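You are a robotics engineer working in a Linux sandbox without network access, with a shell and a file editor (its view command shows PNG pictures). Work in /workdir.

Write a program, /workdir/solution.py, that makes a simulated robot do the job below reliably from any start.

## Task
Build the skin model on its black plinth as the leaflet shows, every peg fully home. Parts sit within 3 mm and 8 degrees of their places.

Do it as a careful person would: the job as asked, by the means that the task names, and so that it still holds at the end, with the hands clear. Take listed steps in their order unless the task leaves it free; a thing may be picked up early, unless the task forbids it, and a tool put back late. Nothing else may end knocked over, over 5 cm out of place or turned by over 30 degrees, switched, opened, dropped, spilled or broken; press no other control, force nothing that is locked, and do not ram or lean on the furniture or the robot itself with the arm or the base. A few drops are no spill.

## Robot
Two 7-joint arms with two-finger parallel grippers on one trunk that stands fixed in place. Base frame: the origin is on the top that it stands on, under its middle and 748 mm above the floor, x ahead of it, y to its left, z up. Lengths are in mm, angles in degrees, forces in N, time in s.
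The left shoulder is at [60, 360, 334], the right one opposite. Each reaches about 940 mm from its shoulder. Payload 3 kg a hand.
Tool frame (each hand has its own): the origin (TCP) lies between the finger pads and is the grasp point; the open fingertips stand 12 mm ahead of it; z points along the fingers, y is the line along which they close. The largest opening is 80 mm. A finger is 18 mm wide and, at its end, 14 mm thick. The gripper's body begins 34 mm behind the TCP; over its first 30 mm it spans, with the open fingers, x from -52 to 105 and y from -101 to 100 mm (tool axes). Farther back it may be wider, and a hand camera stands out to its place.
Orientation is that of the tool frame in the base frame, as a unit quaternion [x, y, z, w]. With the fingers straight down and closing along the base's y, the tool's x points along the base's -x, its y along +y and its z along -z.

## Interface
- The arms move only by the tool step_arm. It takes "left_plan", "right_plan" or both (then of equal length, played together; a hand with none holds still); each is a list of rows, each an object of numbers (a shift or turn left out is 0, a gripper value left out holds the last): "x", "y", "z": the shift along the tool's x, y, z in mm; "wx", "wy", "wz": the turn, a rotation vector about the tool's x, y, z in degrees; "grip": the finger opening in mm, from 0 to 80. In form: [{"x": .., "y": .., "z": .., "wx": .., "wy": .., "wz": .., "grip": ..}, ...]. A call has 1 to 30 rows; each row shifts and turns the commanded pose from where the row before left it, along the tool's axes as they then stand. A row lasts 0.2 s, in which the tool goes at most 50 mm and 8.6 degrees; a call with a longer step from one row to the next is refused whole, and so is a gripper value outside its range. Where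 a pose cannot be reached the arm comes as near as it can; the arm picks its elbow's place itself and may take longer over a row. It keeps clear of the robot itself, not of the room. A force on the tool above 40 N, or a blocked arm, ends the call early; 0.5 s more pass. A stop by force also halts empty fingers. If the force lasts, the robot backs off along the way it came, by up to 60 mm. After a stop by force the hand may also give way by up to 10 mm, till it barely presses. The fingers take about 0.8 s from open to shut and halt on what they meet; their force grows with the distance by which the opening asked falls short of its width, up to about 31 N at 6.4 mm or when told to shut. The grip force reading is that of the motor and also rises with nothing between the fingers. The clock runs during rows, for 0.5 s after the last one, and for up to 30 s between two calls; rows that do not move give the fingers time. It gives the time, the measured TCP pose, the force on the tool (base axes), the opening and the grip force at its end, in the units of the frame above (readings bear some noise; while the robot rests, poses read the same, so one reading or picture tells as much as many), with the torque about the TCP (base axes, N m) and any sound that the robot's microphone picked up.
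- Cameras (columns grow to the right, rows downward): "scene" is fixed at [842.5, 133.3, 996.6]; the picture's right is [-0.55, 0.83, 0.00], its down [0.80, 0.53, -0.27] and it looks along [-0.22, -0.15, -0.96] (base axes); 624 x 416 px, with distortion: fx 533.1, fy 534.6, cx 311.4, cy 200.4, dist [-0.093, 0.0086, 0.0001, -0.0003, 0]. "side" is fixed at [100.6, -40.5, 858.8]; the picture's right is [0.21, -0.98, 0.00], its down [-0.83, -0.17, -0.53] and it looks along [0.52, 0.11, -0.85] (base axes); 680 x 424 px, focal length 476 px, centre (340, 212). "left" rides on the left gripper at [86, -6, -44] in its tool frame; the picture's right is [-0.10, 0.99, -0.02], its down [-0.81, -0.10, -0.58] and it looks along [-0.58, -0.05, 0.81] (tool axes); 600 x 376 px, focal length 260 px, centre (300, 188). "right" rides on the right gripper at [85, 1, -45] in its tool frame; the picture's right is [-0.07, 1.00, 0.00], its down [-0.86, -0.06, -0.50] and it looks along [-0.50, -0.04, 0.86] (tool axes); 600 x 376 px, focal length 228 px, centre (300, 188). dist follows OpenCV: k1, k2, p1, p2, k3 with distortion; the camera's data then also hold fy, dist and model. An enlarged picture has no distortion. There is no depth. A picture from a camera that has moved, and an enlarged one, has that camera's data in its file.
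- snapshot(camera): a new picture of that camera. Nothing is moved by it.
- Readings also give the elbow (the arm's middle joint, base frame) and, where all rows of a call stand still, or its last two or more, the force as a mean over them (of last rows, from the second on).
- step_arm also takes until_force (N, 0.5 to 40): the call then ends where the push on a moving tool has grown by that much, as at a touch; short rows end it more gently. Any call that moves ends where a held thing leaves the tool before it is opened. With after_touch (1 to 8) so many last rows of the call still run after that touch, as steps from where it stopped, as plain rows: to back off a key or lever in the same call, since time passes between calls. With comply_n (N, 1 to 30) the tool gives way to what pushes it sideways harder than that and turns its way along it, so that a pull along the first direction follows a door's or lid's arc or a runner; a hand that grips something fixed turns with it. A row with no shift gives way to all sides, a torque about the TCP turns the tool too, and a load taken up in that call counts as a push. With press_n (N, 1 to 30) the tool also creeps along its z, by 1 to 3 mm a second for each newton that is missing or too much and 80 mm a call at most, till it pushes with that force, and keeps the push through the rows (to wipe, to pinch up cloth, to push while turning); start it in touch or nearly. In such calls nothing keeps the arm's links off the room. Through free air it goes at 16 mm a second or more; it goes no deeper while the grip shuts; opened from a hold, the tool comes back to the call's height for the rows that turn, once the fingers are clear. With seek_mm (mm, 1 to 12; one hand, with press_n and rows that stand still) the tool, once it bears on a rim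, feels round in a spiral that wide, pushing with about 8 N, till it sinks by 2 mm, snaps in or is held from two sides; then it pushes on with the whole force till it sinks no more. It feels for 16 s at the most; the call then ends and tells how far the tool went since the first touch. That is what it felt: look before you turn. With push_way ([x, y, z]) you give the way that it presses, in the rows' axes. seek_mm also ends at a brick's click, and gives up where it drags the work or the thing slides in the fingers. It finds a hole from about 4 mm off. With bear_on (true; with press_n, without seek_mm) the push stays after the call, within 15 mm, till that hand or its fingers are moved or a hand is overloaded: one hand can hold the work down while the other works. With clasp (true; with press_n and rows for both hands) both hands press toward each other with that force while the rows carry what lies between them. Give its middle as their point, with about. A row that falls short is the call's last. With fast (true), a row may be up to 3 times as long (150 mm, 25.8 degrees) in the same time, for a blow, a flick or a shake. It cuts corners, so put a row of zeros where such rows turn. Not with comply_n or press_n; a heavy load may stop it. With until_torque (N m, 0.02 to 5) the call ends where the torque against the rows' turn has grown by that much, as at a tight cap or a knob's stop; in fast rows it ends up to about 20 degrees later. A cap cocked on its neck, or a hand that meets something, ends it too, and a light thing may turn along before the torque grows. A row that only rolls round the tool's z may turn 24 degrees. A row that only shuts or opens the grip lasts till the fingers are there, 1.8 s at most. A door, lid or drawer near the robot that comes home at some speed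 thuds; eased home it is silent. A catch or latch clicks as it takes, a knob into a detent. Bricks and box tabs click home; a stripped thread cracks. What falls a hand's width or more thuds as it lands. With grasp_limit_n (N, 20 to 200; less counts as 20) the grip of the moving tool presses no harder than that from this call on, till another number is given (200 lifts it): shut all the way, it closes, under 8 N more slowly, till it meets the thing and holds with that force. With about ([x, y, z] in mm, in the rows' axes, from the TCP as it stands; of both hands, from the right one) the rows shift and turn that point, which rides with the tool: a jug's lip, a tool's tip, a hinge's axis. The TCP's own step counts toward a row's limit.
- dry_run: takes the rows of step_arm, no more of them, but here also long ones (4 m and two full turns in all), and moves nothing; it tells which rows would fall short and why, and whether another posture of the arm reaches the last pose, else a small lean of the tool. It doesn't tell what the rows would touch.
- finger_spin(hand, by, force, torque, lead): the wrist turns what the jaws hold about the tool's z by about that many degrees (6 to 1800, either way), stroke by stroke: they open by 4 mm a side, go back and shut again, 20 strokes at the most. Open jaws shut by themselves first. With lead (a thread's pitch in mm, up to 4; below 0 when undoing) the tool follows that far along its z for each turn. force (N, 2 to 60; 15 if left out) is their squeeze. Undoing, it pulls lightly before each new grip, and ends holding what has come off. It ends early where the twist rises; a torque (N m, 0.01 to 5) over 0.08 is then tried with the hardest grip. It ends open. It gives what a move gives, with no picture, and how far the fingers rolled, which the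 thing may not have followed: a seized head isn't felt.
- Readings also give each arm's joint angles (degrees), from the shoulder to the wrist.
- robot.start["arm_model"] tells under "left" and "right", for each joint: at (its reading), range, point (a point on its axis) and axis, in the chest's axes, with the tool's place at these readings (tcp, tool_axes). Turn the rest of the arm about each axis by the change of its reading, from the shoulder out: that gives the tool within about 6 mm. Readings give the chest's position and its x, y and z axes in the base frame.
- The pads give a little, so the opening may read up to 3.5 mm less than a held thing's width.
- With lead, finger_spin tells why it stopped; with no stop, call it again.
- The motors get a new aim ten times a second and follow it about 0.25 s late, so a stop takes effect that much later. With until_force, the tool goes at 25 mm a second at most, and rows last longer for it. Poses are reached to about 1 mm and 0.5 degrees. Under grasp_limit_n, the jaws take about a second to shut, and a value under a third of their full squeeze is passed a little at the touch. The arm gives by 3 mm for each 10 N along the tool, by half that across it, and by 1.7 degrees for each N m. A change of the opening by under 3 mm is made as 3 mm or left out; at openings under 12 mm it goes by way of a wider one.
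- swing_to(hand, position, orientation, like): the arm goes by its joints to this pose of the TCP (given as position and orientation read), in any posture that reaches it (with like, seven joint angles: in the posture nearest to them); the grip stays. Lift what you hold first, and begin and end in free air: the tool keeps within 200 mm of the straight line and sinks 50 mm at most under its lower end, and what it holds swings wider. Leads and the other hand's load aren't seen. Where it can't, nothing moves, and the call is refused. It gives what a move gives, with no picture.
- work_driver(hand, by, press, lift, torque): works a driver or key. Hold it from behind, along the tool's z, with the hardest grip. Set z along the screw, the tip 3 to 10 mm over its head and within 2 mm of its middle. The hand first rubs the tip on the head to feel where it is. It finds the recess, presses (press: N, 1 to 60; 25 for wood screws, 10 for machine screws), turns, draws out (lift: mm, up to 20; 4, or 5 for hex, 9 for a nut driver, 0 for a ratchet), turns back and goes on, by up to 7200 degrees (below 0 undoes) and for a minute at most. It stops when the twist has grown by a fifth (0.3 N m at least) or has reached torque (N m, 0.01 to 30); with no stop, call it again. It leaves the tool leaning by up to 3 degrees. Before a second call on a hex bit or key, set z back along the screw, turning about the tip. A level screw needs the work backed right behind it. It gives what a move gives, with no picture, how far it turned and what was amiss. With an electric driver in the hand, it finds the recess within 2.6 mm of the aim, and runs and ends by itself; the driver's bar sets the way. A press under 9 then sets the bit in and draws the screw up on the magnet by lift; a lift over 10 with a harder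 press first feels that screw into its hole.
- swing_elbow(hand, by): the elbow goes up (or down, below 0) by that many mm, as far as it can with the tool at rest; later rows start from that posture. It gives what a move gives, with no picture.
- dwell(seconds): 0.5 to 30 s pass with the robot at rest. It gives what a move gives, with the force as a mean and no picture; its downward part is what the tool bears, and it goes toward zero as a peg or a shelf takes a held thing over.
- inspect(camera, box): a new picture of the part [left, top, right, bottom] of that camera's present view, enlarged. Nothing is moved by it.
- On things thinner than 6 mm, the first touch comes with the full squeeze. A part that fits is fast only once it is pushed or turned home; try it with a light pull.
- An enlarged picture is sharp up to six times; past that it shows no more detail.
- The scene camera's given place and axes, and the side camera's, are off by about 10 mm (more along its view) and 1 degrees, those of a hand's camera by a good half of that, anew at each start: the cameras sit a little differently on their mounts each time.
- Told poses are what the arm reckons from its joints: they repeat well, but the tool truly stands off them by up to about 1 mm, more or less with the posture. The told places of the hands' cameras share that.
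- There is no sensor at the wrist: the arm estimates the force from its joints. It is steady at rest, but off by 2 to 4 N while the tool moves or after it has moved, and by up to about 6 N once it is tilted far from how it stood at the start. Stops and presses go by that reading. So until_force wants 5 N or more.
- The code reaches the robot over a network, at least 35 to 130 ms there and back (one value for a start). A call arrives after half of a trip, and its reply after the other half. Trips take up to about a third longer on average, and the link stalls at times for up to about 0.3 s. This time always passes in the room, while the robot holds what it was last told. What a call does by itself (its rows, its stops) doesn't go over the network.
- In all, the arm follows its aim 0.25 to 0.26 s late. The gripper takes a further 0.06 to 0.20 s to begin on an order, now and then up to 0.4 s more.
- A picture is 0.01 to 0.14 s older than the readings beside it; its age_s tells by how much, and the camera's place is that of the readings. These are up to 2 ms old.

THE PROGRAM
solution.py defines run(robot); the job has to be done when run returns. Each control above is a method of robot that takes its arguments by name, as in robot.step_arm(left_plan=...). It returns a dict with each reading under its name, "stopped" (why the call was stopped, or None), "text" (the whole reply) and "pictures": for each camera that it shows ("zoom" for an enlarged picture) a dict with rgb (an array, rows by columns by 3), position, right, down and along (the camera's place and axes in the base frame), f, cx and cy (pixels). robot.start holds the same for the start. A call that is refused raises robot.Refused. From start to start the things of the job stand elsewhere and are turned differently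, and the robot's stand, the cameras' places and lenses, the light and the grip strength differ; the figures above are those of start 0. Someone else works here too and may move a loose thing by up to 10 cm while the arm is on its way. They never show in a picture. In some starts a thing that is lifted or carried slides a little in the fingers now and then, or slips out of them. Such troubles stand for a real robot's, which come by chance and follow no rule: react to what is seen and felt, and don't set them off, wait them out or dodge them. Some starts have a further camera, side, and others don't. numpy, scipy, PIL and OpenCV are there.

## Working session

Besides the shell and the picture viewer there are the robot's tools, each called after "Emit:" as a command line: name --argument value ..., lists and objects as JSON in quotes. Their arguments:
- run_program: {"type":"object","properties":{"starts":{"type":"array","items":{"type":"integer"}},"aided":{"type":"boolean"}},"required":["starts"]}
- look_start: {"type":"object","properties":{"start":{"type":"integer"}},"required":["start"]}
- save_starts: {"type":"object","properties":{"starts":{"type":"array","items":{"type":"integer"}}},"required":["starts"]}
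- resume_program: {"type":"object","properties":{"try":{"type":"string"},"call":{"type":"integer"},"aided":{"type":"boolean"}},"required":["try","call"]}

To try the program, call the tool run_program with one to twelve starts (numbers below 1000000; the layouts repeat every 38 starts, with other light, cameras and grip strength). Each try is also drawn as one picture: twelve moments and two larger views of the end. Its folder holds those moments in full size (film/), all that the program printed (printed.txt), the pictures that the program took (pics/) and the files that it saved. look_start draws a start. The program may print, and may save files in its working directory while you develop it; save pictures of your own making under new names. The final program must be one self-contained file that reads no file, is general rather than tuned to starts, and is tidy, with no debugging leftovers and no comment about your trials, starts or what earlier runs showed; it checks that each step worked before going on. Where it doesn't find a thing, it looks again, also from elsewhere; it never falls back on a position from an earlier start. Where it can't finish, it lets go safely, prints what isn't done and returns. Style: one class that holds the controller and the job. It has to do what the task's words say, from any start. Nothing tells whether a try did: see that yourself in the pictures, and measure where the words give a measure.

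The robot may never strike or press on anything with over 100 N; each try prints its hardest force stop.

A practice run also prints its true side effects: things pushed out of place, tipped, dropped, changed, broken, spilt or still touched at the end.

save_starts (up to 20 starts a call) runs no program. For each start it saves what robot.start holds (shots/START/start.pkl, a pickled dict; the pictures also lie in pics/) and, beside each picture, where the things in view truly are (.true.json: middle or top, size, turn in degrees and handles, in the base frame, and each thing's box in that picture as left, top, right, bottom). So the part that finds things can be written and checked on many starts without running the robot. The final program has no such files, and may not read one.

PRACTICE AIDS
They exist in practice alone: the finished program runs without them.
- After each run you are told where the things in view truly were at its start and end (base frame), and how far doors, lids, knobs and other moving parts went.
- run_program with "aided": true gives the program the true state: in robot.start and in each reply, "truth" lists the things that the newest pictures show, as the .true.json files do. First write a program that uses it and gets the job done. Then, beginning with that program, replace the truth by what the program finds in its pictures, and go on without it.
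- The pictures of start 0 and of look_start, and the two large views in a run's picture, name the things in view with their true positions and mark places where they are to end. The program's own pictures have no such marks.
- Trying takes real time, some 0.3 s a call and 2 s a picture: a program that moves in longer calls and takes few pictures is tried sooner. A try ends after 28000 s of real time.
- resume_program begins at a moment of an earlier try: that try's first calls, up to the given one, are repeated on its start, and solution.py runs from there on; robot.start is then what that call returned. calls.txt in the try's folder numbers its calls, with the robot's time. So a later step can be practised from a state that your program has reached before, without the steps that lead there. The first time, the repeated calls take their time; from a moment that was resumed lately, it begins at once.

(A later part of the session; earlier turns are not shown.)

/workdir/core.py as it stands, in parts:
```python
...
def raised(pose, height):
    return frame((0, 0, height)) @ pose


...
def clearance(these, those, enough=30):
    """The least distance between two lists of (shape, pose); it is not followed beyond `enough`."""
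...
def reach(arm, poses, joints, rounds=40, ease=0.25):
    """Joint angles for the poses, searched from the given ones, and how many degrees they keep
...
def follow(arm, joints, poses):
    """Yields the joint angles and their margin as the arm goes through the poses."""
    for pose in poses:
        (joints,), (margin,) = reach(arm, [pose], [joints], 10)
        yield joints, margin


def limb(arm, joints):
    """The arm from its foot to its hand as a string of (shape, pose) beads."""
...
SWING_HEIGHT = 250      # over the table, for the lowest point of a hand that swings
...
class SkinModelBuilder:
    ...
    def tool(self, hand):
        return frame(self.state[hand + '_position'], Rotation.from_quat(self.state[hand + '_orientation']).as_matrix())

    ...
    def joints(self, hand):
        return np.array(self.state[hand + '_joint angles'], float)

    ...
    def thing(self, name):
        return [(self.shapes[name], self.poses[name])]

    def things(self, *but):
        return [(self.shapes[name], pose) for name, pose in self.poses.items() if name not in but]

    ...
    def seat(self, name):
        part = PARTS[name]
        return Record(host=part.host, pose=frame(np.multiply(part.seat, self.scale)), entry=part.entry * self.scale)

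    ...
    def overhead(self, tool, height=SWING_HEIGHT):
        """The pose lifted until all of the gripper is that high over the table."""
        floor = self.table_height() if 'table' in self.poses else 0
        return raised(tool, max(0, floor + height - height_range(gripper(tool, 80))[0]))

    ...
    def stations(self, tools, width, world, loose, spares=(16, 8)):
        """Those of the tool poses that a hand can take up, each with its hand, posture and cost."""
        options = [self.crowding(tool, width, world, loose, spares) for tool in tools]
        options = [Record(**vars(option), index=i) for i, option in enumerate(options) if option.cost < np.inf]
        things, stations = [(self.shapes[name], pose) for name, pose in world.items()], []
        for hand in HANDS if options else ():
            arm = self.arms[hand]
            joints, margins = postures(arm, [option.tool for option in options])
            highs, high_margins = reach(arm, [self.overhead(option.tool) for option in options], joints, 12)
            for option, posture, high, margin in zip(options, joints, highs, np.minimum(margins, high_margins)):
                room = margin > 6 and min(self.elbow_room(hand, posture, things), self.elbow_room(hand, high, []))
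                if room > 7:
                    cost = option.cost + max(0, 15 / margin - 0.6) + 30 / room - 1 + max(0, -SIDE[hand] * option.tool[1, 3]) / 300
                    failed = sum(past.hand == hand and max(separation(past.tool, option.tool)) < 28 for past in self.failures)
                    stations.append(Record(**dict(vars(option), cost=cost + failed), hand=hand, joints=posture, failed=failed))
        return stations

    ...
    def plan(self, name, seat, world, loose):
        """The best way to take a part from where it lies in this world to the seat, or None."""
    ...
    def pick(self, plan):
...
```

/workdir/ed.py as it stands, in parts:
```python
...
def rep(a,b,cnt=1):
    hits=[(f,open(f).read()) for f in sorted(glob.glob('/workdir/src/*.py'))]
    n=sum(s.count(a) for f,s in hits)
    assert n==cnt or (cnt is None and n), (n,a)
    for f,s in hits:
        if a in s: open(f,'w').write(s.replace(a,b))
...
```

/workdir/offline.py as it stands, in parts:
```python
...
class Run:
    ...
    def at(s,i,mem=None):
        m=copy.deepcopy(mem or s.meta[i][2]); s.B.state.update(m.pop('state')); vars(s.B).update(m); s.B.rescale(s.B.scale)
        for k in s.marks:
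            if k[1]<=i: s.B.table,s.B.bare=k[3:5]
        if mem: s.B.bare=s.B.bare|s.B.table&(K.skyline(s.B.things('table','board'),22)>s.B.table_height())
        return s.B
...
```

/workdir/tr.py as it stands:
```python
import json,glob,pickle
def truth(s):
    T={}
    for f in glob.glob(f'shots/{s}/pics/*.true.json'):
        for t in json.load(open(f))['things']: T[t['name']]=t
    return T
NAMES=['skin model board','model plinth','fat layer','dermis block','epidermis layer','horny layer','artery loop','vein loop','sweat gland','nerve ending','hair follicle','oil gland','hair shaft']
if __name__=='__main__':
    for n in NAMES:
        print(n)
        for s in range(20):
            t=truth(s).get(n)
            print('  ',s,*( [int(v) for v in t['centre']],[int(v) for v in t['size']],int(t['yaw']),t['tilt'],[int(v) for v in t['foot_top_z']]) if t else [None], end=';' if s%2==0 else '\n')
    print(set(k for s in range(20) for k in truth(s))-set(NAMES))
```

```bash
cd /workdir; ./d.sh 022_start98 | grep -n "horny" | head; ./d.sh 022_start98 | grep -A6 "PLAN horny->epi" | head -9; cat offline.py | head -70; cat src/20_arm.py; grep -n dry_run runs/022_start98/calls.txt | tail -28 | cut -c1-200
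```

```text
3:#16 PUSH horny left [355.9 27.1 17] [-.4 -.1 -.9] [-41.3 157.7 0]
112:#161 PLAN horny->epidermis l c9.0 x-17 z17 p25 o43/43 [282.4 270.5 4.7]
126:#165 SETBACK there is no way to carry the horny layer
137:#165 SETBACK there is no way to carry the horny layer
148:#165 SETBACK there is no way to carry the horny layer
159:#165 SETBACK there is no way to carry the horny layer
170:#165 SETBACK there is no way to carry the horny layer
181:#165 SETBACK there is no way to carry the horny layer
192:#165 SETBACK there is no way to carry the horny layer
197:#181 surveyed; missing [] next 'horny'
#161 PLAN horny->epidermis l c9.0 x-17 z17 p25 o43/43 [282.4 270.5 4.7]
#162 close [-.4 -.3 -.3 0 -.3 .2] .89
#164 close [.3 .3 -.4 .3 0 -.3] .63
#165 grasp 26.4 26.9 ev .93 47
#165 route refused
#165 route refused
#165 route refused
--
#181 PLAN horny->epidermis l c11.1 x-17 z17 p25 o43/43 [282 270.2 4.8]
import pickle,cv2,numpy as np,time
from PIL import Image
import core as K
from tr import truth
np.set_printoptions(precision=2,suppress=True,linewidth=200)
TN={'fat':'fat layer','dermis':'dermis block','epidermis':'epidermis layer','horny':'horny layer','artery':'artery loop','vein':'vein loop','sweat':'sweat gland','nerve':'nerve ending','follicle':'hair follicle','oil':'oil gland','hair':'hair shaft','plinth':'model plinth'}
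def tposes(s):
    T=truth(s); sc=T['model plinth']['size'][0]/270; out={}
    for n,m in TN.items():
        t=T[m]
        if t['tilt']<8: out[n]=K.frame(t['centre'])@K.turn('z',t['yaw'])@K.frame(-sc*K.SHAPES[n].middle)
    out['board']=out['holders']=out['plinth']@K.frame((0,40*sc,0))
    return out,sc
def grid(ims,cols,name='v/a.png'):
    ims=list(ims)
    while len(ims)%cols: ims.append(ims[0]*0)
    Image.fromarray(np.vstack([np.hstack(ims[i:i+cols]) for i in range(0,len(ims),cols)]).astype(np.uint8)).save(name)
class Fake:
    def __init__(s,n): s.start=pickle.load(open(f'shots/{n}/start.pkl','rb'))
    def snapshot(s,camera): return s.start
    def inspect(s,camera,box): return {'pictures':{'zoom':s.start['pictures'][camera]}}
def load(s):
    B=K.SkinModelBuilder(Fake(s)); V=[]
    for p in pickle.load(open(f'runs/010_start{s}/log.pkl','rb'))[1:]:
        B.state.update(p['st']); V.append(B.as_view(p['cam'],p))
    return B,V
def err(B,n,t):
    P=B.poses[n]; c=B.middle(n); yaw=np.degrees(np.arctan2(P[1,0],P[0,0])); tilt=np.degrees(np.arccos(P[2,2]))
    m=180 if n in('vein','artery') else 360
    dy=(yaw-t['yaw']+m/2)%m-m/2 if n in('vein','artery','fat','dermis','epidermis','horny','plinth') else 0
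    return np.r_[c-t['centre'],dy,tilt-t['tilt']]
def draw(B,v,names=None,k=2,span=1.5):
    im=cv2.resize(v.rgb,None,fx=k,fy=k,interpolation=cv2.INTER_CUBIC)
    for n in names or B.poses:
        m=B.edges_of(v,n,span)
        if m is None: continue
        ok=m.strength*np.exp(-(m.offset/np.hypot(.6,.7*m.pixel))**4)>.5
        for q,o in zip(K.project(v,m.points)[0],ok): cv2.circle(im,tuple(((q+.5)*k-.5).round().astype(int)),1,(0,255,0) if o else (255,0,255),-1)
    return im

def world(s):
    B=K.SkinModelBuilder(Fake(s)); T=truth(s); tp,sc=tposes(s); B.rescale(sc); B.poses=tp
    for n in K.PARTS:
        t=T[TN[n]]
        if n not in tp:
            R=K.turn('z',t['yaw'])@K.turn('x',t['tilt'] if t['tilt']>45 else 0); tp[n]=K.frame(t['centre'])@R@K.frame(-sc*K.SHAPES[n].middle)
    tp['table']=K.frame((0,0,tp['plinth'][2,3]-8*sc))
    l=[t for k,t in T.items() if 'leaflet' in k]
    c=l[0]['centre'] if l else (220,0)
    tp['leaflet']=K.frame((c[0]+100,c[1],tp['table'][2,3]))
    g=K.grid_points(np.argwhere(np.ones(K.GRID_SIZE[::-1])),0); B.table=B.bare=((abs(g[:,1])<490)&(g[:,0]<tp['board'][0,3]+175)).reshape(K.GRID_SIZE[::-1])
    if os.path.exists(f'w/{s}.pkl'): B.poses,sc,B.table,B.bare=pickle.load(open(f'w/{s}.pkl','rb')); B.rescale(sc)
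    return B
def pdesc(p):
    if not p: return None
    g=K.inverse(p.pose)@p.pick.tool
    return '%s %s c%.1f x%.0f z%.0f p%.0f o%.0f/%.0f %s'%(p.name,p.pick.hand[0]+'>'*bool(p.handover)+'R'*bool(p.way.slack),getattr(p,'cost',0),g[0,3],g[2,3],np.degrees(np.arccos(np.clip(-g[2,2],-1,1))),p.pick.opening-p.way.width,p.place.opening-p.way.width,p.in_way or '')
import glob,copy,os,sys
class Run:
    def __init__(s,d):
        s.d=d=glob.glob(f'runs/{d}')[0]; s.meta,s.marks=pickle.load(open(d+'/meta.pkl','rb')); s.start=pickle.load(open(d+'/start.pkl','rb'))
        s.files=sorted((f for f in glob.glob(d+'/pics/*.png')),key=lambda f:int(os.path.basename(f).split('_')[0]))[-len(s.meta):]
        s.B=K.SkinModelBuilder(s)
    def snapshot(s,camera): return Fake(0).start
    def inspect(s,camera,box): return Fake(0).inspect(camera,box)
    def at(s,i,mem=None):
        m=copy.deepcopy(mem or s.meta[i][2]); s.B.state.update(m.pop('state')); vars(s.B).update(m); s.B.rescale(s.B.scale)
        for k in s.marks:
            if k[1]<=i: s.B.table,s.B.bare=k[3:5]
        if mem: s.B.bare=s.B.bare|s.B.table&(K.skyline(s.B.things('table','board'),22)>s.B.table_height())


# ---------------------------------------------------------------- the robot's build

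HANDS = ('left', 'right')
OTHER = {'left': 'right', 'right': 'left'}
SIDE = {'left': 1, 'right': -1}

# In the tool frame: body, box on its back, camera and its stalk, flange, last link and its button.
PALM = solid([np.vstack([box((-20, 20), (-103, 103), (-34,)), box((-24, 24), (-103, 103), (-110,)),
                         box((-32, 32), (-25, 25), (-94, -110))]),
              box((-53, -20), (-18, 18), (-43, -82)),
              np.array([(x, y, z) for x, z in ((68, -58), (97, -41), (116, -68), (88, -90)) for y in (-22, 22)]),
              np.vstack([box((25,), (-12, 12), (-84, -102)), box((85,), (-12, 12), (-62, -82))]),
              circle(0, 0, 0, 47, 10).repeat(2, 0) + [(0, 0, -108), (0, 0, -175)] * 10,
              box((-30, 30), (-100, 100), (-110, -155))], 15)
FINGER = solid([np.vstack([box((-9, 9), (0, 14.5), (-7, 9)), box((-6.5, 6.5), (0, 14.5), (12,))]),
                np.vstack([box((-9, 9), (7, 15.5), (-4,)), box((-10.5, 10.5), (11, 26.5), (-21, -34))])], 6)
FOREARM, WRIST = slice(-10, None), slice(-7, None)      # stretches of what limb() gives
KNUCKLE = solid([np.vstack([circle(0, 0, z, radius, 8) for z, radius in ((-66, 30), (-28, 70), (28, 70), (66, 30))])], 25)
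HUB = scaled(KNUCKLE, 0.64)


def gripper(tool, gap):
    """The gripper as (shape, pose) pairs."""
    return [(PALM, tool)] + [(FINGER, tool @ turn('z', a) @ frame((0, gap / 2, 0))) for a in (0, 180)]


def read_arm(model, chest):
    axes = unit(np.array(model['axis'], float) @ chest[:3, :3].T)
    cross = np.array([np.cross(np.eye(3), axis) for axis in axes])
    limits = np.array(model['range'], float)
    return Record(at=np.array(model['at'], float), axes=axes, points=apply(chest, model['point']), cross=cross,
                  low=limits[:, 0], high=limits[:, 1],
                  tool=chest @ frame(model['tcp'], Rotation.from_matrix(np.array(model['tool_axes']).T).as_matrix()))


def forward(arm, joints):
    """For rows of joint angles: the tool's poses, and each joint's axis and a point on it."""
    angles = np.radians(np.atleast_2d(joints) - arm.at)[:, :, None, None]
    links = np.tile(np.eye(4), (len(angles), 7, 1, 1))
    links[..., :3, :3] += np.sin(angles) * arm.cross + (1 - np.cos(angles)) * (arm.cross @ arm.cross)
    links[..., :3, 3] = arm.points - np.einsum('njab,jb->nja', links[..., :3, :3], arm.points)
    for j in range(1, 7):
        links[:, j] = links[:, j - 1] @ links[:, j]
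    return (links[:, 6] @ arm.tool, np.einsum('njab,jb->nja', links[..., :3, :3], arm.axes),
            np.einsum('njab,jb->nja', links[..., :3, :3], arm.points) + links[..., :3, 3])


def reach(arm, poses, joints, rounds=40, ease=0.25):
    """Joint angles for the poses, searched from the given ones, and how many degrees they keep
    from the limits (-1 where the pose isn't reached).  `ease` draws the elbow up."""
    poses, joints = np.array(poses), np.array(joints, float)
    for step in range(rounds + 1):
        tools, axes, points = forward(arm, joints)
        error = np.c_[(poses[:, :3, 3] - tools[:, :3, 3]) / 300, rotation_between(tools, poses)]
        if step == rounds:
            break
        columns = np.concatenate([np.cross(axes, tools[:, None, :3, 3] - points) / 300, axes], 2)
        wish = np.clip(joints, arm.low + 25, arm.high - 25) - joints * [1, 1, 1.5, 1, 1.1, 1, 1]
        wish = np.radians(wish) * ease * (step < rounds - 6)
        rest = error - np.einsum('nja,nj->na', columns, wish)
        gram = np.swapaxes(columns, 1, 2) @ columns + 0.002 * np.eye(6)
        change = np.degrees(wish + (columns @ np.linalg.solve(gram, rest[..., None]))[..., 0])
        joints += change / np.maximum(1, np.abs(change).max(1, keepdims=True) / 20)
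        joints = np.clip(joints, arm.low, arm.high)
    margin = np.minimum(joints - arm.low, arm.high - joints).min(1)
    margin = np.min([margin, joints[:, 3] - 32, 125 - abs(joints[:, 4])], 0)    # no stretched elbow, no flipped wrist
    return joints, np.where(np.abs(error).max(1) < 0.003, margin, -1)


def postures(arm, tools):
    """The easiest elbow-up joint angles for each tool pose, and their margins."""
    tools = np.array(tools)
    x, y, _ = (tools[:, :3, 3] - arm.points[0]).T
    bearings = np.degrees(np.arctan2(y, x)) * arm.axes[0, 2]
    seeds = [(bearing, 15, 0, 110, 0, 55, roll) for bearing in bearings for roll in (-150, -45, 60)]
    joints, margins = reach(arm, tools.repeat(3, axis=0), seeds, 30)
    best = margins.reshape(-1, 3).argmax(1) + 3 * np.arange(len(tools))
    return joints[best], margins[best]


def follow(arm, joints, poses):
    """Yields the joint angles and their margin as the arm goes through the poses."""
    for pose in poses:
        (joints,), (margin,) = reach(arm, [pose], [joints], 10)
        yield joints, margin


def limb(arm, joints):
    """The arm from its foot to its hand as a string of (shape, pose) beads."""
    (tool,), (axes,), ((shoulder, _, _, elbow, wrist, _, last),) = forward(arm, joints)
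    bulge = -78 * np.sign(shoulder[1]) * axes[5]
    places = [*np.linspace(shoulder * (1, 1, 0), shoulder, 4), *np.linspace(shoulder, elbow, 5)[1:-1],
              *np.linspace(elbow, wrist, 7), last - 106 * tool[:3, 2]]
    return [(KNUCKLE, frame(place)) for place in places] + [(HUB, frame(place + bulge)) for place in (places[-4], wrist)]
112:112 205.4 s dry_run
152:152 257.5 s dry_run
188:188 301.8 s dry_run
228:228 346.8 s dry_run
270:270 393.3 s dry_run
309:309 438.3 s dry_run
351:351 487.4 s dry_run
392:392 534.5 s dry_run
429:429 582.4 s dry_run
467:467 629.2 s dry_run
676:676 980.4 s dry_run
701:701 1021.5 s dry_run
```

```bash
cd /workdir; cat > a.py <<'E'
from offline import *
R=Run('022_start98')
for i in (161,163,164,165):
    B=R.at(i); print(i,B.joints('left'),B.tool('left')[:3,3],B.tool('left')[:3,2])
B=R.at(164); arm=B.arms['left']; print(arm.low,arm.high)
t=B.tool('left')
for j,m in K.follow(arm,B.joints('left'),[K.raised(t,h) for h in (0,10,20,30,45,60,100,150)]):
    print(j,m,{n:round(K.clearance(K.limb(arm,j)[K.WRIST],B.thing(n)),1) for n in B.poses if K.clearance(K.limb(arm,j)[K.WRIST],B.thing(n))<20})
print(K.clearance(K.limb(arm,B.joints('left'))[K.WRIST],B.things()))
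B=R.at(160); p=B.plan('horny',B.seat('horny'),B.poses,[]); print(p.pick.joints,p.pick.cost,p.place.cost)
E
python3 a.py
```

```text
161 [ 30.8 -44.5   1.2 167.6 -16.7  75.9 -36.8] [278.2 287.1 259.3] [-0.11  0.41 -0.91]
163 [ 48.2   3.6 -25.  171.1 -41.6  27.8 -11.4] [277.6 288.3  46.9] [-0.11  0.41 -0.91]
164 [ 50.8  14.8 -26.8 168.5 -44.5  18.7  -6.9] [277.9 287.5  12.4] [-0.1   0.41 -0.91]
165 [ -2.   -5.    1.4 133.4  -2.3  69.6  -5.6] [486.6 371.3 258.6] [-0.31  0.04 -0.95]
[-164.  -99. -164.    6. -164.  -33. -209.] [164.  99. 164. 174. 164. 179. 119.]
[ 46.7   14.48 -23.51 168.24 -47.05  19.48  -5.17] 5.7643996045985375 {}
[ 42.2   11.07 -19.62 168.97 -47.61  22.38  -5.55] 5.026986401381606 {}
[ 38.08   7.83 -15.71 169.79 -47.03  24.93  -6.69] 4.212796621840113 {}
[ 34.66   4.7  -12.17 170.64 -45.55  27.2   -8.38] 3.363636587924475 {}
[ 32.09   0.08  -8.94 171.88 -42.28  30.27 -11.54] 2.1198850852359215 {}
[ 30.5   -4.5   -6.45 172.96 -38.64  33.35 -14.85] 1.0406549596090997 {}
[ 30.76 -16.36  -4.21 174.   -30.4   42.5  -22.29] -1.0 {}
[ 32.12 -29.26  -3.1  174.   -24.09  54.93 -28.43] -1.0 {}
30
[ 21.77  13.34  -1.47 166.85 -55.17  24.84   0.18] 3.2089673993510015 2.6008577910544317
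```

```bash
cd /workdir; cat > a.py <<'E'
from ed import *
rep("""            highs, high_margins = reach(arm, [self.overhead(option.tool) for option in options], joints, 12)
            for option, posture, high, margin in zip(options, joints, highs, np.minimum(margins, high_margins)):
""","""            highs, high_margins = reach(arm, [self.overhead(option.tool) for option in options], joints, 12)
            midway = reach(arm, [self.overhead(option.tool, SWING_HEIGHT / 2) for option in options], joints, 12)[1]
            for option, posture, high, margin in zip(options, joints, highs, np.min([margins, midway + 4, high_margins], 0)):
""")
E
python3 a.py; ./build.sh; cat par.sh; cat t8.py; (./par.sh t8.py 0 1 > /tmp/t8.txt 2>&1 &) ; sleep 5; cat src/10_geometry.py src/30_pictures.py
```

```text
#!/bin/bash
export OMP_NUM_THREADS=1 OPENBLAS_NUM_THREADS=1
f=$1; shift; printf '%s\n' "$@" | xargs -P2 -I{} sh -c "python3 $f {} > /tmp/par_{}.txt 2>&1"; for s in "$@"; do cat /tmp/par_$s.txt; done
from t2 import *
F=[d for s,d in firsts() if s<38]+['021_start62']
for d in F[int(sys.argv[1])::2]:
    R=Run(d); B=R.at(R.marks[0][1],R.marks[0][2]); t=time.time(); out=[]; rig(B,out); tr=B.transfer
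    def f(p):
        r=[round(B.elbow_room(s.hand,s.joints,B.things(p.name))) for s in (p.pick,p.place)]; tr(p)
        if min(r)<30: out.append(str(r))
    B.transfer=f
    try: B.assemble()
    except K.Setback as e: out.append('FAIL '+str(e))
    print(d[9:],'%.0fs'%(time.time()-t),'; '.join(re.sub(r' o\d.*','',o) for o in out),flush=True)
"""Builds the skin model on its plinth, in the order that the leaflet gives.

The hand cameras are calibrated on the board.  Every part is found by its colour and outline and
located by fitting its shape to the edges in several pictures.  One hand sets each part while the
other watches.  Lengths are in mm, angles in degrees, poses are 4 x 4 matrices in the base frame.
"""
import contextlib
import itertools
from types import SimpleNamespace as Record

import cv2
import numpy as np
from numpy.linalg import inv as inverse
from scipy import ndimage
from scipy.spatial import ConvexHull
from scipy.spatial.transform import Rotation


# ---------------------------------------------------------------- poses

def frame(position=(0, 0, 0), rotation=np.eye(3)):
    pose = np.eye(4)
    pose[:3, :3], pose[:3, 3] = rotation, position
    return pose


def turn(axis, degrees):
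    axis = np.eye(3)['xyz'.index(axis)] if isinstance(axis, str) else axis
    return frame(rotation=cv2.Rodrigues(axis * np.radians(degrees))[0])


def apply(pose, points):
    return np.asarray(points, float) @ pose[:3, :3].T + pose[:3, 3]


def raised(pose, height):
    return frame((0, 0, height)) @ pose


def unit(vectors):
    return vectors / np.maximum(np.linalg.norm(vectors, axis=-1, keepdims=True), 1e-9)


def rotation_between(a, b):
    """The rotation vector (base axes, radians) that turns pose a into pose b."""
    return Rotation.from_matrix(b[..., :3, :3] @ np.swapaxes(a[..., :3, :3], -1, -2)).as_rotvec()


def separation(a, b):
    """Distance and angle between two poses."""
    return np.linalg.norm(a[:3, 3] - b[:3, 3]), np.degrees(np.linalg.norm(rotation_between(a, b)))


def nudged(pose, step, pivot):
    """The pose shifted by step[:3] and turned about the pivot by the rotation vector step[3:]."""
    rotation = cv2.Rodrigues(np.array(step[3:], float))[0]
    return frame(pivot + step[:3] - rotation @ pivot, rotation) @ pose


def squared(pose, middle, up=(0, 0, 1)):
    """The pose turned about the point `middle` of its own until one of its axes lies along `up`."""
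    local = up @ pose[:3, :3]
    axis = np.eye(3)[abs(local).argmax()] * np.sign(local)
    return pose @ frame(middle, Rotation.align_vectors([local], [axis])[0].as_matrix()) @ frame(-middle)


def fingers_down(yaw, pitch=0):
    return turn('z', yaw) @ turn('y', 180 + pitch)


def between(a, b, pace, long_way=False):
    """Poses after a, up to b, at most `pace` mm and 7 degrees apart.  They turn about the vertical
    either way round, and lean over by the shortest way."""
    x, y, z, w = Rotation.from_rotvec(rotation_between(a, b)).as_quat()
    yaw = np.degrees(2 * np.arctan2(z, w))
    yaw -= np.copysign(360, yaw) * long_way
    shift, lean = b[:3, 3] - a[:3, 3], rotation_between(a, turn('z', -yaw) @ b)
    count = int(max(np.linalg.norm(shift) / pace, np.hypot(yaw, np.degrees(np.linalg.norm(lean))) / 7)) + 1
    return [frame(a[:3, 3] + shift * t, (turn('z', yaw * t) @ turn(lean, np.degrees(t)) @ a)[:3, :3])
            for t in np.arange(1, count + 1) / count]


# ---------------------------------------------------------------- shapes

def box(x, y, z):
    return np.array(list(itertools.product(x, y, z)), float)


def slab(length, width, height, x=0, y=0):
    return box((x - length / 2, x + length / 2), (y - width / 2, y + width / 2), (0, height))


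def circle(x, y, z, radius, count=20):
    angle = np.arange(count) * 2 * np.pi / count
    return np.c_[x + radius * np.cos(angle), y + radius * np.sin(angle), np.full(count, z)]


def lathe(*profile, x=0, y=0):
    """A convex solid of revolution, from (height, radius) pairs."""
    return np.vstack([circle(x, y, z, radius) for z, radius in profile])


def stud(x, y, z):
    return lathe((z - 1, 3.9), (z + 6.3, 3.9), (z + 8, 2.7), x=x, y=y)


def peg(x=0):
    return lathe((0, 2.7), (1.6, 3.85), (13, 3.85), x=x)


def vessel_loop():
    rings = [apply(frame((0, 0, 57.2)) @ turn('y', -a), circle(10, 0, 0, 3.5)) for a in range(0, 181, 30)]
    bar = [lathe((12, 0.6), (12.45, 1.35), (13.2, 1.8), (16.8, 1.8), (17.55, 1.35), (18, 0.6), x=x, y=y)
           for x in (-14.2, 14.2) for y in (-4.2, 4.2)]
    return ([peg(-10), peg(10), np.vstack(bar)] + [lathe((17, 3.5), (57.2, 3.5), x=x) for x in (-10, 10)]
            + [np.vstack(pair) for pair in zip(rings, rings[1:])])


def depth_outside(shape, points):
    """How far the points (in the shape's own frame) lie outside it, at the least."""
    heights = points @ shape.planes[:, :3].T + shape.planes[:, 3]
    return np.maximum.reduceat(heights, shape.starts, axis=-1).min(-1)


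def solid(pieces, spacing, holes=()):
    """A shape made of convex pieces.  Each row of `edges` is a point on an edge, the edge's
    direction and the normals of the two faces that meet there; hole mouths count as edges."""
    planes, edges = [], []
    for corners in pieces:
        hull = ConvexHull(corners)
        planes.append(np.unique(hull.equations.round(5), axis=0))
        for i, neighbours in enumerate(hull.neighbors):
            for k, j in enumerate(neighbours):
                left, right = hull.equations[i, :3], hull.equations[j, :3]
                if j > i and left @ right < 0.9999:
                    a, b = corners[np.delete(hull.simplices[i], k)]
                    count = max(1, round(np.linalg.norm(b - a) / spacing))
                    points = a + np.outer((np.arange(count) + 0.5) / count, b - a)
                    edges.append(np.c_[points, np.tile(np.r_[unit(b - a), left, right], (count, 1))])
    for hole in holes:
        rim, up = circle(*hole), np.array([0, 0, 1 if hole[2] else -1])
        edges.append(np.c_[rim, unit(np.cross(up, rim - hole[:3])), np.tile(up, (len(rim), 2))])
    edges, corners = np.vstack(edges).reshape(-1, 4, 3), np.vstack(pieces)
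    low, high = corners.min(0), corners.max(0)
    shape = Record(edges=edges, planes=np.vstack(planes), low=low, high=high, size=high - low,
                   starts=np.cumsum([0] + [len(p) for p in planes[:-1]]), middle=(low + high) / 2,
                   radius=np.linalg.norm(high - low) / 2, corners=corners[ConvexHull(corners).vertices])
    points, _, left, right = edges.transpose(1, 0, 2)
    seam = np.minimum(*(depth_outside(shape, points + side * (left - right)) for side in (0.3, -0.3))) < -0.1
    shape.edges, skin = edges[~seam], np.vstack([corners, points])
    shape.skin = skin[np.unique((skin / 3).round(), axis=0, return_index=True)[1]]
    cloud = np.random.default_rng(0).uniform(low - 7, high + 7, (12000, 3))
    depth = np.concatenate([depth_outside(shape, some) for some in np.split(cloud, 12)])
    shape.inner, shape.halo = cloud[abs(depth + 3.2) < 2][:90], cloud[abs(depth - 5.5) < 1.5][:90]
    return shape


def scaled(shape, scale):
    copy = Record(**{key: value * scale for key, value in vars(shape).items()})
    copy.starts, copy.planes = shape.starts, shape.planes * [1, 1, 1, scale]
    copy.edges = shape.edges * [[scale], [1], [1], [1]]
    return copy


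def height_range(bodies):
    """The lowest and the highest point of a list of (shape, pose)."""
    heights = np.concatenate([apply(pose, shape.corners)[:, 2] for shape, pose in bodies])
    return heights.min(), heights.max()


def clearance(these, those, enough=30):
    """The least distance between two lists of (shape, pose); it is not followed beyond `enough`."""
    def balls(bodies):
        return np.reshape([[*apply(pose, shape.middle), shape.radius] for shape, pose in bodies], (-1, 4))

    least, a, b = enough, balls(these)[:, None], balls(those)
    gaps = np.linalg.norm((a - b)[..., :3], axis=2) - (a + b)[..., 3]
    for i, j in np.argwhere(gaps < enough):
        for (shape, pose), (other, place) in (these[i], those[j]), (those[j], these[i]):
            points = apply(inverse(pose) @ place, other.skin)
            points = points[(abs(points - shape.middle) < shape.size / 2 + max(least, 0)).all(1)]
            if len(points):
                least = min(least, depth_outside(shape, points).min())
    return least


def crossing(shape, points, rays, margin):
    """How far along the rays from the points each piece of the shape, grown by the margin, begins and ends."""
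    slopes = rays @ shape.planes[:, :3].T + 1e-12
    hits = (margin - shape.planes[:, 3] - points @ shape.planes[:, :3].T) / slopes
    return (np.maximum.reduceat(np.where(slopes < 0, hits, 0), shape.starts, axis=1),
            np.minimum.reduceat(np.where(slopes > 0, hits, np.inf), shape.starts, axis=1))


def screened(shape, pose, points, eye, margin):
    """Which of the points the shape, grown by the margin, hides from the eye."""
    hidden = np.zeros(len(points), bool)
    points, eye = apply(inverse(pose), points), apply(inverse(pose), eye)
    rays, lengths = unit(eye - points), np.linalg.norm(eye - points, axis=1) - 30
    sides = (np.array([shape.low - 2 - margin, shape.high + 2 + margin])[:, None] - points) / (rays + 1e-12)
    near = np.maximum(sides.min(0).max(1), 0) < np.minimum(sides.max(0).min(1), lengths)
    if near.any():
        enter, leave = crossing(shape, points[near], rays[near], margin)
        hidden[near] = (enter < np.minimum(leave, lengths[near, None])).any(1)
    return hidden


# The kit at its nominal size.  x runs along the model, its front is at -y, z is up from each foot.
PLINTH_PLACE = np.array([0, -40, 0])    # on the board, as are the holders
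HOLDERS = [(180, 10, 14), (240, 10, 14), (300, 10, 14), (200, -70, 14), (280, -70, 14), (200, 90, 36)]
NERVE_OUTLINE = np.array([(17, 3), (23, 3), (29.5, 3), (32, 4.7), (35.5, 6.5), (39.5, 7.8), (43.5, 8.3), (48, 7.9),
                          (53, 6.3), (56.5, 4.3), (59, 1.5)])
SHAPES = {
    'board': solid([slab(660, 300, -8)], 12),
    'holders': solid([slab(44, 26, z, x, y) for x, y, z in HOLDERS] + [lathe((0, 5), (6, 5), (7, 4), x=280, y=90)], 5,
                     [(x, 10, 14, 4.3) for x in (180, 240, 300)] + [(200, 90, 36, 3.2)]
                     + [(x, -70, 14, 4.3) for x in (190, 210, 270, 290)]),
    'plinth': solid([slab(270, 90, 18), stud(-85, 12, 18), stud(60, 12, 18)], 6),
    'fat': solid([slab(240, 58, 28), stud(-90, 15, 28), stud(50, 15, 28)], 4,
                 [(x, -14, 28, 4.2) for x in (-105, -85, -55, -35, 8, 55, 98)] + [(x, 12, 0, 4.2) for x in (-85, 60)]),
    'dermis': solid([slab(240, 28, 60), stud(-60, 0, 60), stud(95, 0, 60)], 4, [(x, 0, 0, 4.2) for x in (-90, 50)]),
    'epidermis': solid([slab(240, 28, 16), stud(-100, 0, 16), stud(-10, 0, 16)], 4,
                       [(x, 0, 0, 4.2) for x in (-60, 95)]),
    'horny': solid([slab(160, 28, 12), lathe((11, 9), (14.5, 9), (16.3, 5.5), (17, 1), x=55)], 4,
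                   [(x, 0, 0, 4.2) for x in (-60, 30)]),
    'vein': solid(vessel_loop(), 2),
    'nerve': solid([peg(), lathe((12, 7), (15, 7)), lathe((14, 3), (31, 3)), lathe(*NERVE_OUTLINE[2:])], 2),
    'sweat': solid([peg(), lathe((12, 7), (15, 7)), lathe((14, 3), (83.8, 3)),
                    lathe((16, 5.5), (20, 8.3), (25, 10), (29, 10.2), (34, 9), (38, 7.3), (40, 5))], 2),
    'follicle': solid([peg(), lathe((12, 6), (17, 10), (20, 10.9), (24, 11.4), (35, 8.4)), lathe((34, 8.4), (48, 8.3)),
                       lathe((47, 6), (77, 6), (78, 5.2))], 2, [(0, 0, 78, 3.9)]),
    'oil': solid([lathe((0, 11.7), (1, 12.5), (13, 12.5), (14, 11.7))], 2, [(0, 0, 14, 6.4)]),
    'hair': solid([lathe((0, 1.5), (1.5, 2.5), (80, 2.5), (95, 1.2))], 2),
}
SHAPES['artery'] = SHAPES['vein']
LEAFLET = solid([np.vstack([box((-195, 0), (-220, 220), (0,)), box((-195, -150), (-220, 220), (266,))])], 8)
TABLE = solid([slab(3000, 3000, -60)], 3000)


# ---------------------------------------------------------------- pictures

# Hue, saturation and brightness, with the bare table as neutral and of brightness 1.
COLOURS = {
    'board': ((160, 225), (0.12, 0.48), (0.5, 9)),
    'plinth': ((-90, 400), (-1, 0.35), (-1, 0.56)),
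    'fat': ((35, 62), (0.33, 2), (0.3, 9)),
    'dermis': ((-38, 19), (0.15, 0.45), (0.25, 9)),
    'epidermis': ((-3, 31), (0.28, 0.66), (0.15, 9)),
    'horny': ((13, 54), (0.11, 0.4), (0.3, 9)),
    'artery': ((-18, 11), (0.42, 2), (0.15, 9)),
    'vein': ((208, 238), (0.44, 2), (0.2, 9)),
    'nerve': ((-90, 400), (-1, 0.15), (0.5, 9)),
    'sweat': ((125, 175), (0.32, 2), (0.2, 9)),
    'follicle': ((256, 302), (0.26, 2), (0.25, 9)),
    'oil': ((18, 40), (0.52, 2), (0.25, 9)),
    'hair': ((-90, 400), (-1, 0.45), (-1, 0.85)),
    'table': ((-90, 400), (-1, 0.12), (0.48, 9)),
}
TINTS = [(1, 1, 1), (1, 1, 1), (1, 1.03, 0.96), (1, 0.97, 1.04)]
PROFILE = 22        # the most steps that are taken to either side of an edge


def read_camera(picture):
    axes = Rotation.from_matrix(np.array([picture['right'], picture['down'], picture['along']]).T)
    return Record(pose=frame(picture['position'], axes.as_matrix()), f=float(picture['f']),
                  centre=np.array([picture['cx'], picture['cy']]) - 0.5, size=np.array(picture['rgb'].shape[1::-1]))


def develop(view, white):
    """Prepares a picture: `tones` for finding edges, `hsv` for telling colours."""
    rgb = view.rgb.astype(np.float32)
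    soft = cv2.GaussianBlur(rgb, (0, 0), 0.7)
    red, green, blue = soft.transpose(2, 0, 1)
    view.tones = np.dstack([rgb.mean(2) + 25, 1.5 * (red - green), 1.2 * (blue - green)])
    view.hsv = cv2.cvtColor(soft / white.astype(np.float32), cv2.COLOR_RGB2HSV)
    view.hsv[..., 0] = (view.hsv[..., 0] + 50) % 360 - 50
    view.masks = {}


def grain(view):
    """For each pixel, the direction across the edge there as a vector at twice its angle, up to 1 long."""
    if 'grain' not in view.masks:
        size = view.f / 250
        tones = cv2.GaussianBlur(view.tones, (0, 0), 0.7 * size)
        down, right = np.array(np.gradient(tones, axis=(0, 1))) / tones[..., :1] * np.float32(size)
        doubled = np.dstack([(right ** 2 - down ** 2).sum(2), 2 * (right * down).sum(2)])
        slope = np.linalg.norm(doubled, axis=2) ** 0.5
        crest = slope - cv2.morphologyEx(slope, cv2.MORPH_OPEN, np.ones((2 * int(1.5 * size) + 1,) * 2, np.uint8))
        view.masks['grain'] = unit(doubled) * np.clip(3 * (crest - 0.7 * np.median(slope)) / (slope + 0.02), 0, 1)[..., None]
    return view.masks['grain']


def colour_mask(view, name):
    """How well each pixel has the thing's colour, from 0 to 255."""
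    if name not in view.masks:
        mask = 255
        for channel, (low, high), soft in zip(view.hsv.transpose(2, 0, 1), COLOURS[name], (8, 0.08, 0.14)):
            mask = mask * np.clip(np.minimum(channel - low, high - channel) / soft + 0.5, 0, 1)
        brightness, width = view.hsv[..., 2], 2 * int(view.f / 32) + 1
        if name == 'hair':          # a thin streak that is darker than both its sides
            beside = cv2.morphologyEx(brightness, cv2.MORPH_CLOSE, np.ones((width, width), np.uint8))
            mask = mask * np.clip((0.85 - brightness / (beside + 1e-3)) / 0.15, 0, 1)
        if name == 'nerve':         # as pale as the table, but never far from an edge
            edges = np.linalg.norm(cv2.GaussianBlur(grain(view), (0, 0), width / 16), axis=2) > 0.3
            mask = mask * cv2.dilate(np.uint8(edges), np.ones((width, width), np.uint8))
        view.masks[name] = mask.astype(np.uint8)
    return view.masks[name]


def project(view, points):
    """Pixels of the points, their depths, and which of them lie in the picture."""
    local = apply(inverse(view.pose), points)
    depth = np.maximum(local[..., 2], 1)
    pixels = view.f * local[..., :2] / depth[..., None] + view.centre
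    return pixels, depth, (depth > 20) & (pixels > 3).all(-1) & (pixels < view.size - 4).all(-1)


def sample(image, pixels):
    flat = pixels.reshape(len(pixels), -1, 2).astype(np.float32)
    values = cv2.remap(image, flat, None, cv2.INTER_LINEAR, borderMode=cv2.BORDER_REPLICATE)
    return values.reshape(pixels.shape[:-1] + image.shape[2:]).astype(np.float32)


def in_sight(view, points, screens):
    seen = project(view, points)[2]
    for shape, pose in view.screens + screens:
        if seen.any():
            seen[seen] = ~screened(shape, pose, points[seen], view.pose[:3, 3], 2 if shape is PALM or shape is FINGER else -0.7)
    return seen


def visible_edges(view, shape, pose, screens):
    """Points on the shape's edges that show in the view, the edges' directions (with the shape on
    their one and same side) and which of them lie on its silhouette."""
    points, directions, left, right = shape.edges.transpose(1, 0, 2)
    rays = unit(apply(inverse(pose), view.pose[:3, 3]) - points)
    facing = np.array([(left * rays).sum(1), (right * rays).sum(1)])
    bend = (left * right).sum(1)
    rim = facing[0] * facing[1] < 0
    across = np.cross(rays, directions)
    keep = (rim | (facing.min(0) > 0.08) & ((bend < 0.8) | (bend > 0.9999))) & (np.linalg.norm(across, axis=1) > 0.2)
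    directions = directions * np.where((across * (left + right)).sum(1) < 0, -1, 1)[:, None]
    points, directions, rim = apply(pose, points[keep]), directions[keep] @ pose[:3, :3].T, rim[keep]
    seen = in_sight(view, points, screens)
    seen[seen] = ~screened(shape, pose, points[seen], view.pose[:3, 3], -0.06)
    return points[seen], directions[seen], rim[seen]


def match_edges(view, name, shape, pose, screens, span):
    """Seeks the picture's edges up to `span` mm beside the shape's.  Gives the edge points, the
    directions across them, the size of a pixel there, how far that way the likeliest edge lies and its
    strength, and as a `profile` in steps of `stride` how likely an edge is at each distance."""
    points, directions, rim = visible_edges(view, shape, pose, screens)
    if len(points) < 4:
        return None
    across = unit(np.cross(view.pose[:3, 3] - points, directions))
    pixels = project(view, points)[0]
    along = unit(project(view, points + 0.1 * directions)[0] - pixels)
    shift = (project(view, points + 0.1 * across)[0] - pixels) * 10
    shift -= along * (shift * along).sum(1, keepdims=True)
    pixel = 1 / np.linalg.norm(shift, axis=1)
    count = int(np.clip(np.median(span / pixel) / 0.7, 4, PROFILE))
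    stride, steps = np.maximum(span, 2.2 * pixel) / count, np.arange(-count - 3, count + 4)
    lines = pixels[:, None] + (stride[:, None] * steps)[..., None] * shift[:, None]
    tones = sample(view.tones, lines[:, :, None] + along[:, None, None] * [[-1.2], [0], [1.2]]).mean(2)
    slope = np.linalg.norm(tones[:, 3:-1] - tones[:, 1:-3], axis=2)
    before, peak, after = slope[:, :-2], slope[:, 1:-1], slope[:, 2:]
    strength = np.clip(np.log(50 * peak / tones[:, 3:-3, 0] + 1e-6) / 2.5, 0, 1.5) * (peak >= before) * (peak > after)
    colour = sample(colour_mask(view, name), lines) / 255 if name in COLOURS else np.zeros(lines.shape[:2])
    colour_ends = np.clip(colour[:, :-6] + colour[:, 1:-5] - colour[:, 5:-1] - colour[:, 6:], -0.3, 1.5)
    merit = strength * (0.6 + colour_ends * rim[:, None])
    best = np.arange(len(points)), (merit * np.exp(-0.9 * (steps[3:-3] / count) ** 2)).argmax(1)
    fraction = np.clip(0.5 * (after - before)[best] / np.maximum((2 * peak - before - after)[best], 1e-6), -0.5, 0.5)
    return Record(points=points, across=across, rim=rim, pixel=pixel, offset=(best[1] - count + fraction) * stride,
                  strength=np.minimum(strength[best] * 2, 1), stride=stride,
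                  profile=np.pad(np.sqrt(merit), ((0, 0), (PROFILE - count + 1,) * 2)))


def effect(match, axes):
    """How far each matched edge moves across itself for a shift along, or a turn about, the axes."""
    return np.c_[match.across @ axes[:3, :3], np.cross(match.points - axes[:3, 3], match.across) @ axes[:3, :3]]


def outline_match(views, profile, places, axis):
    """How well the views show a turned shape's outline, given as (height, radius) pairs, at each place."""
    total, count = np.zeros(len(places)), np.full(len(places), 1.5)
    height, radius = np.float32(profile[1:] + profile[:-1]).T / 2
    rise, swell = np.float32(profile[1:] - profile[:-1]).T
    for view in views:
        pixels, _, seen = project(view, places)
        seen[seen] = gripper_mask(view)[tuple(pixels[seen, ::-1].astype(int).T)]
        for chunk in np.array_split(np.flatnonzero(seen), seen.sum() // 5000 + 1) if seen.any() else ():
            side = np.cross(axis, unit(places[chunk] - view.pose[:3, 3]))
            centre, up, out = (np.complex64(project(view, places[chunk] + way)[0] @ [[1], [1j]]) for way in (0, axis, unit(side)))
            flanks = []
            for way in (out - centre, centre - out):
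                spots, run = centre + height * (up - centre) + radius * way, rise * (up - centre) + swell * way
                edges = sample(grain(view), np.dstack([spots.real, spots.imag])).view(np.complex64)[..., 0]
                flanks.append(-(edges * np.exp(-2j * np.angle(run))).real)
            weight = np.linalg.norm(side, axis=1)
            total[chunk] += weight * (np.minimum(*flanks) + sum(flanks)).mean(1) / 3
            count[chunk] += weight
    return total / count


def gripper_mask(view):
    """1 where the view is free of both grippers."""
    if 'free' not in view.masks:
        grid = np.stack(np.meshgrid(*(np.arange(2, n, 4) for n in view.size)), -1)
        rays = unit(np.dstack([(grid - view.centre) / view.f, np.ones(grid.shape[:2])])).reshape(-1, 3)
        hidden = sum(screened(shape, pose, apply(view.pose, 330 * rays), view.pose[:3, 3], 3) for shape, pose in view.screens)
        view.masks['free'] = cv2.resize(np.uint8(hidden == 0).reshape(grid.shape[:2]), tuple(view.size))
    return view.masks['free']


# The space over the table in which things are sought, as a grid indexed by z, y, x.
CELL, GRID_ORIGIN, GRID_SIZE = 2.5, np.array([200, -680, -20]), (256, 544)


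def grid_points(cells, height):
    return np.c_[np.asarray(cells)[:, ::-1] * CELL + GRID_ORIGIN[:2], np.full(len(cells), height)]


def look_up(grid, points):
    """The values of a grid over the table at these points."""
    x, y = np.moveaxis(np.clip((points - GRID_ORIGIN)[..., :2] / CELL + 0.5, 0, np.subtract(GRID_SIZE, 1)).astype(int), -1, 0)
    return grid[y, x]


def skyline(bodies, margin):
    """For each cell, the height of the (shape, pose) pairs there, all grown by the margin."""
    heights = np.full(GRID_SIZE[::-1], -99.0)
    spots = grid_points(np.argwhere(heights), -99)
    for shape, pose in bodies:
        near = np.flatnonzero(np.hypot(*(spots - apply(pose, shape.middle)).T[:2]) < shape.radius + 2 * margin)
        enter, leave = crossing(shape, apply(inverse(pose), spots[near]), pose[2, :3], margin)
        heights.flat[near] = np.maximum(heights.flat[near], np.where(enter < leave, leave, 0).max(1) - 99)
    return heights


def grid_to_pixels(view, height):
    camera = np.array([[view.f, 0, view.centre[0]], [0, view.f, view.centre[1]], [0, 0, 1]]) @ inverse(view.pose)[:3]
    return camera @ [[CELL, 0, GRID_ORIGIN[0]], [0, CELL, GRID_ORIGIN[1]], [0, 0, height], [0, 0, 1]]


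def agreement(views, name, heights, table=None):
    """For each cell at these heights, the share of the views that show the colour there.  Where
    the floor has that colour too, the views count only as far as the given table reaches."""
    votes = np.zeros((len(heights), GRID_SIZE[1], GRID_SIZE[0], 2), np.uint16)
    for view in views:
        layers = np.dstack([colour_mask(view, name) * gripper_mask(view), 255 * gripper_mask(view)])
        rows = np.arange(view.size[1])
        layers[view.pose[2, 2] + view.pose[2, 1] * (rows - view.centre[1]) / view.f > -0.3] = 0
        if table is not None:
            floor = cv2.warpPerspective(np.uint8(table), grid_to_pixels(view, 0), tuple(view.size)) == 0
            coloured, all_floor = layers[floor].sum(0)
            layers[floor] *= coloured < 0.12 * all_floor
        for level, height in zip(votes, heights):
            level += cv2.warpPerspective(layers, grid_to_pixels(view, height), GRID_SIZE, flags=cv2.INTER_LINEAR | cv2.WARP_INVERSE_MAP)
    return np.divide(votes[..., 0], np.maximum(votes[..., 1], 600), dtype=np.float32)


def triangulated_features(views):
    """Places of the printed details that show in two views."""
    finder, places = cv2.SIFT_create(900, contrastThreshold=0.025), [np.zeros((0, 3))]
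    features = []
    for view in views:
        spots, looks = finder.detectAndCompute(cv2.cvtColor(view.rgb, cv2.COLOR_RGB2GRAY), None)
        if len(spots) > 2:
            pixels = np.array([spot.pt for spot in spots])
            rays = np.c_[(pixels - view.centre) / view.f, np.ones(len(spots))] @ view.pose[:3, :3].T
            features.append((view.pose[:3, 3], unit(rays), looks))
    for (eye_a, rays_a, looks_a), (eye_b, rays_b, looks_b) in itertools.combinations(features, 2):
        pairs = [m for m, n in cv2.BFMatcher().knnMatch(looks_a, looks_b, k=2) if m.distance < 0.75 * n.distance]
        a, b = rays_a[[m.queryIdx for m in pairs]], rays_b[[m.trainIdx for m in pairs]]
        normal, base = np.cross(a, b), eye_b - eye_a
        good = (np.linalg.norm(normal, axis=1) > 0.15) & (np.abs(unit(normal) @ base) < 1.5)
        distance = (np.cross(base, b[good]) * normal[good]).sum(1) / (normal[good] ** 2).sum(1)
        places.append(eye_a + a[good] * distance[:, None])
    return np.vstack(places)
```

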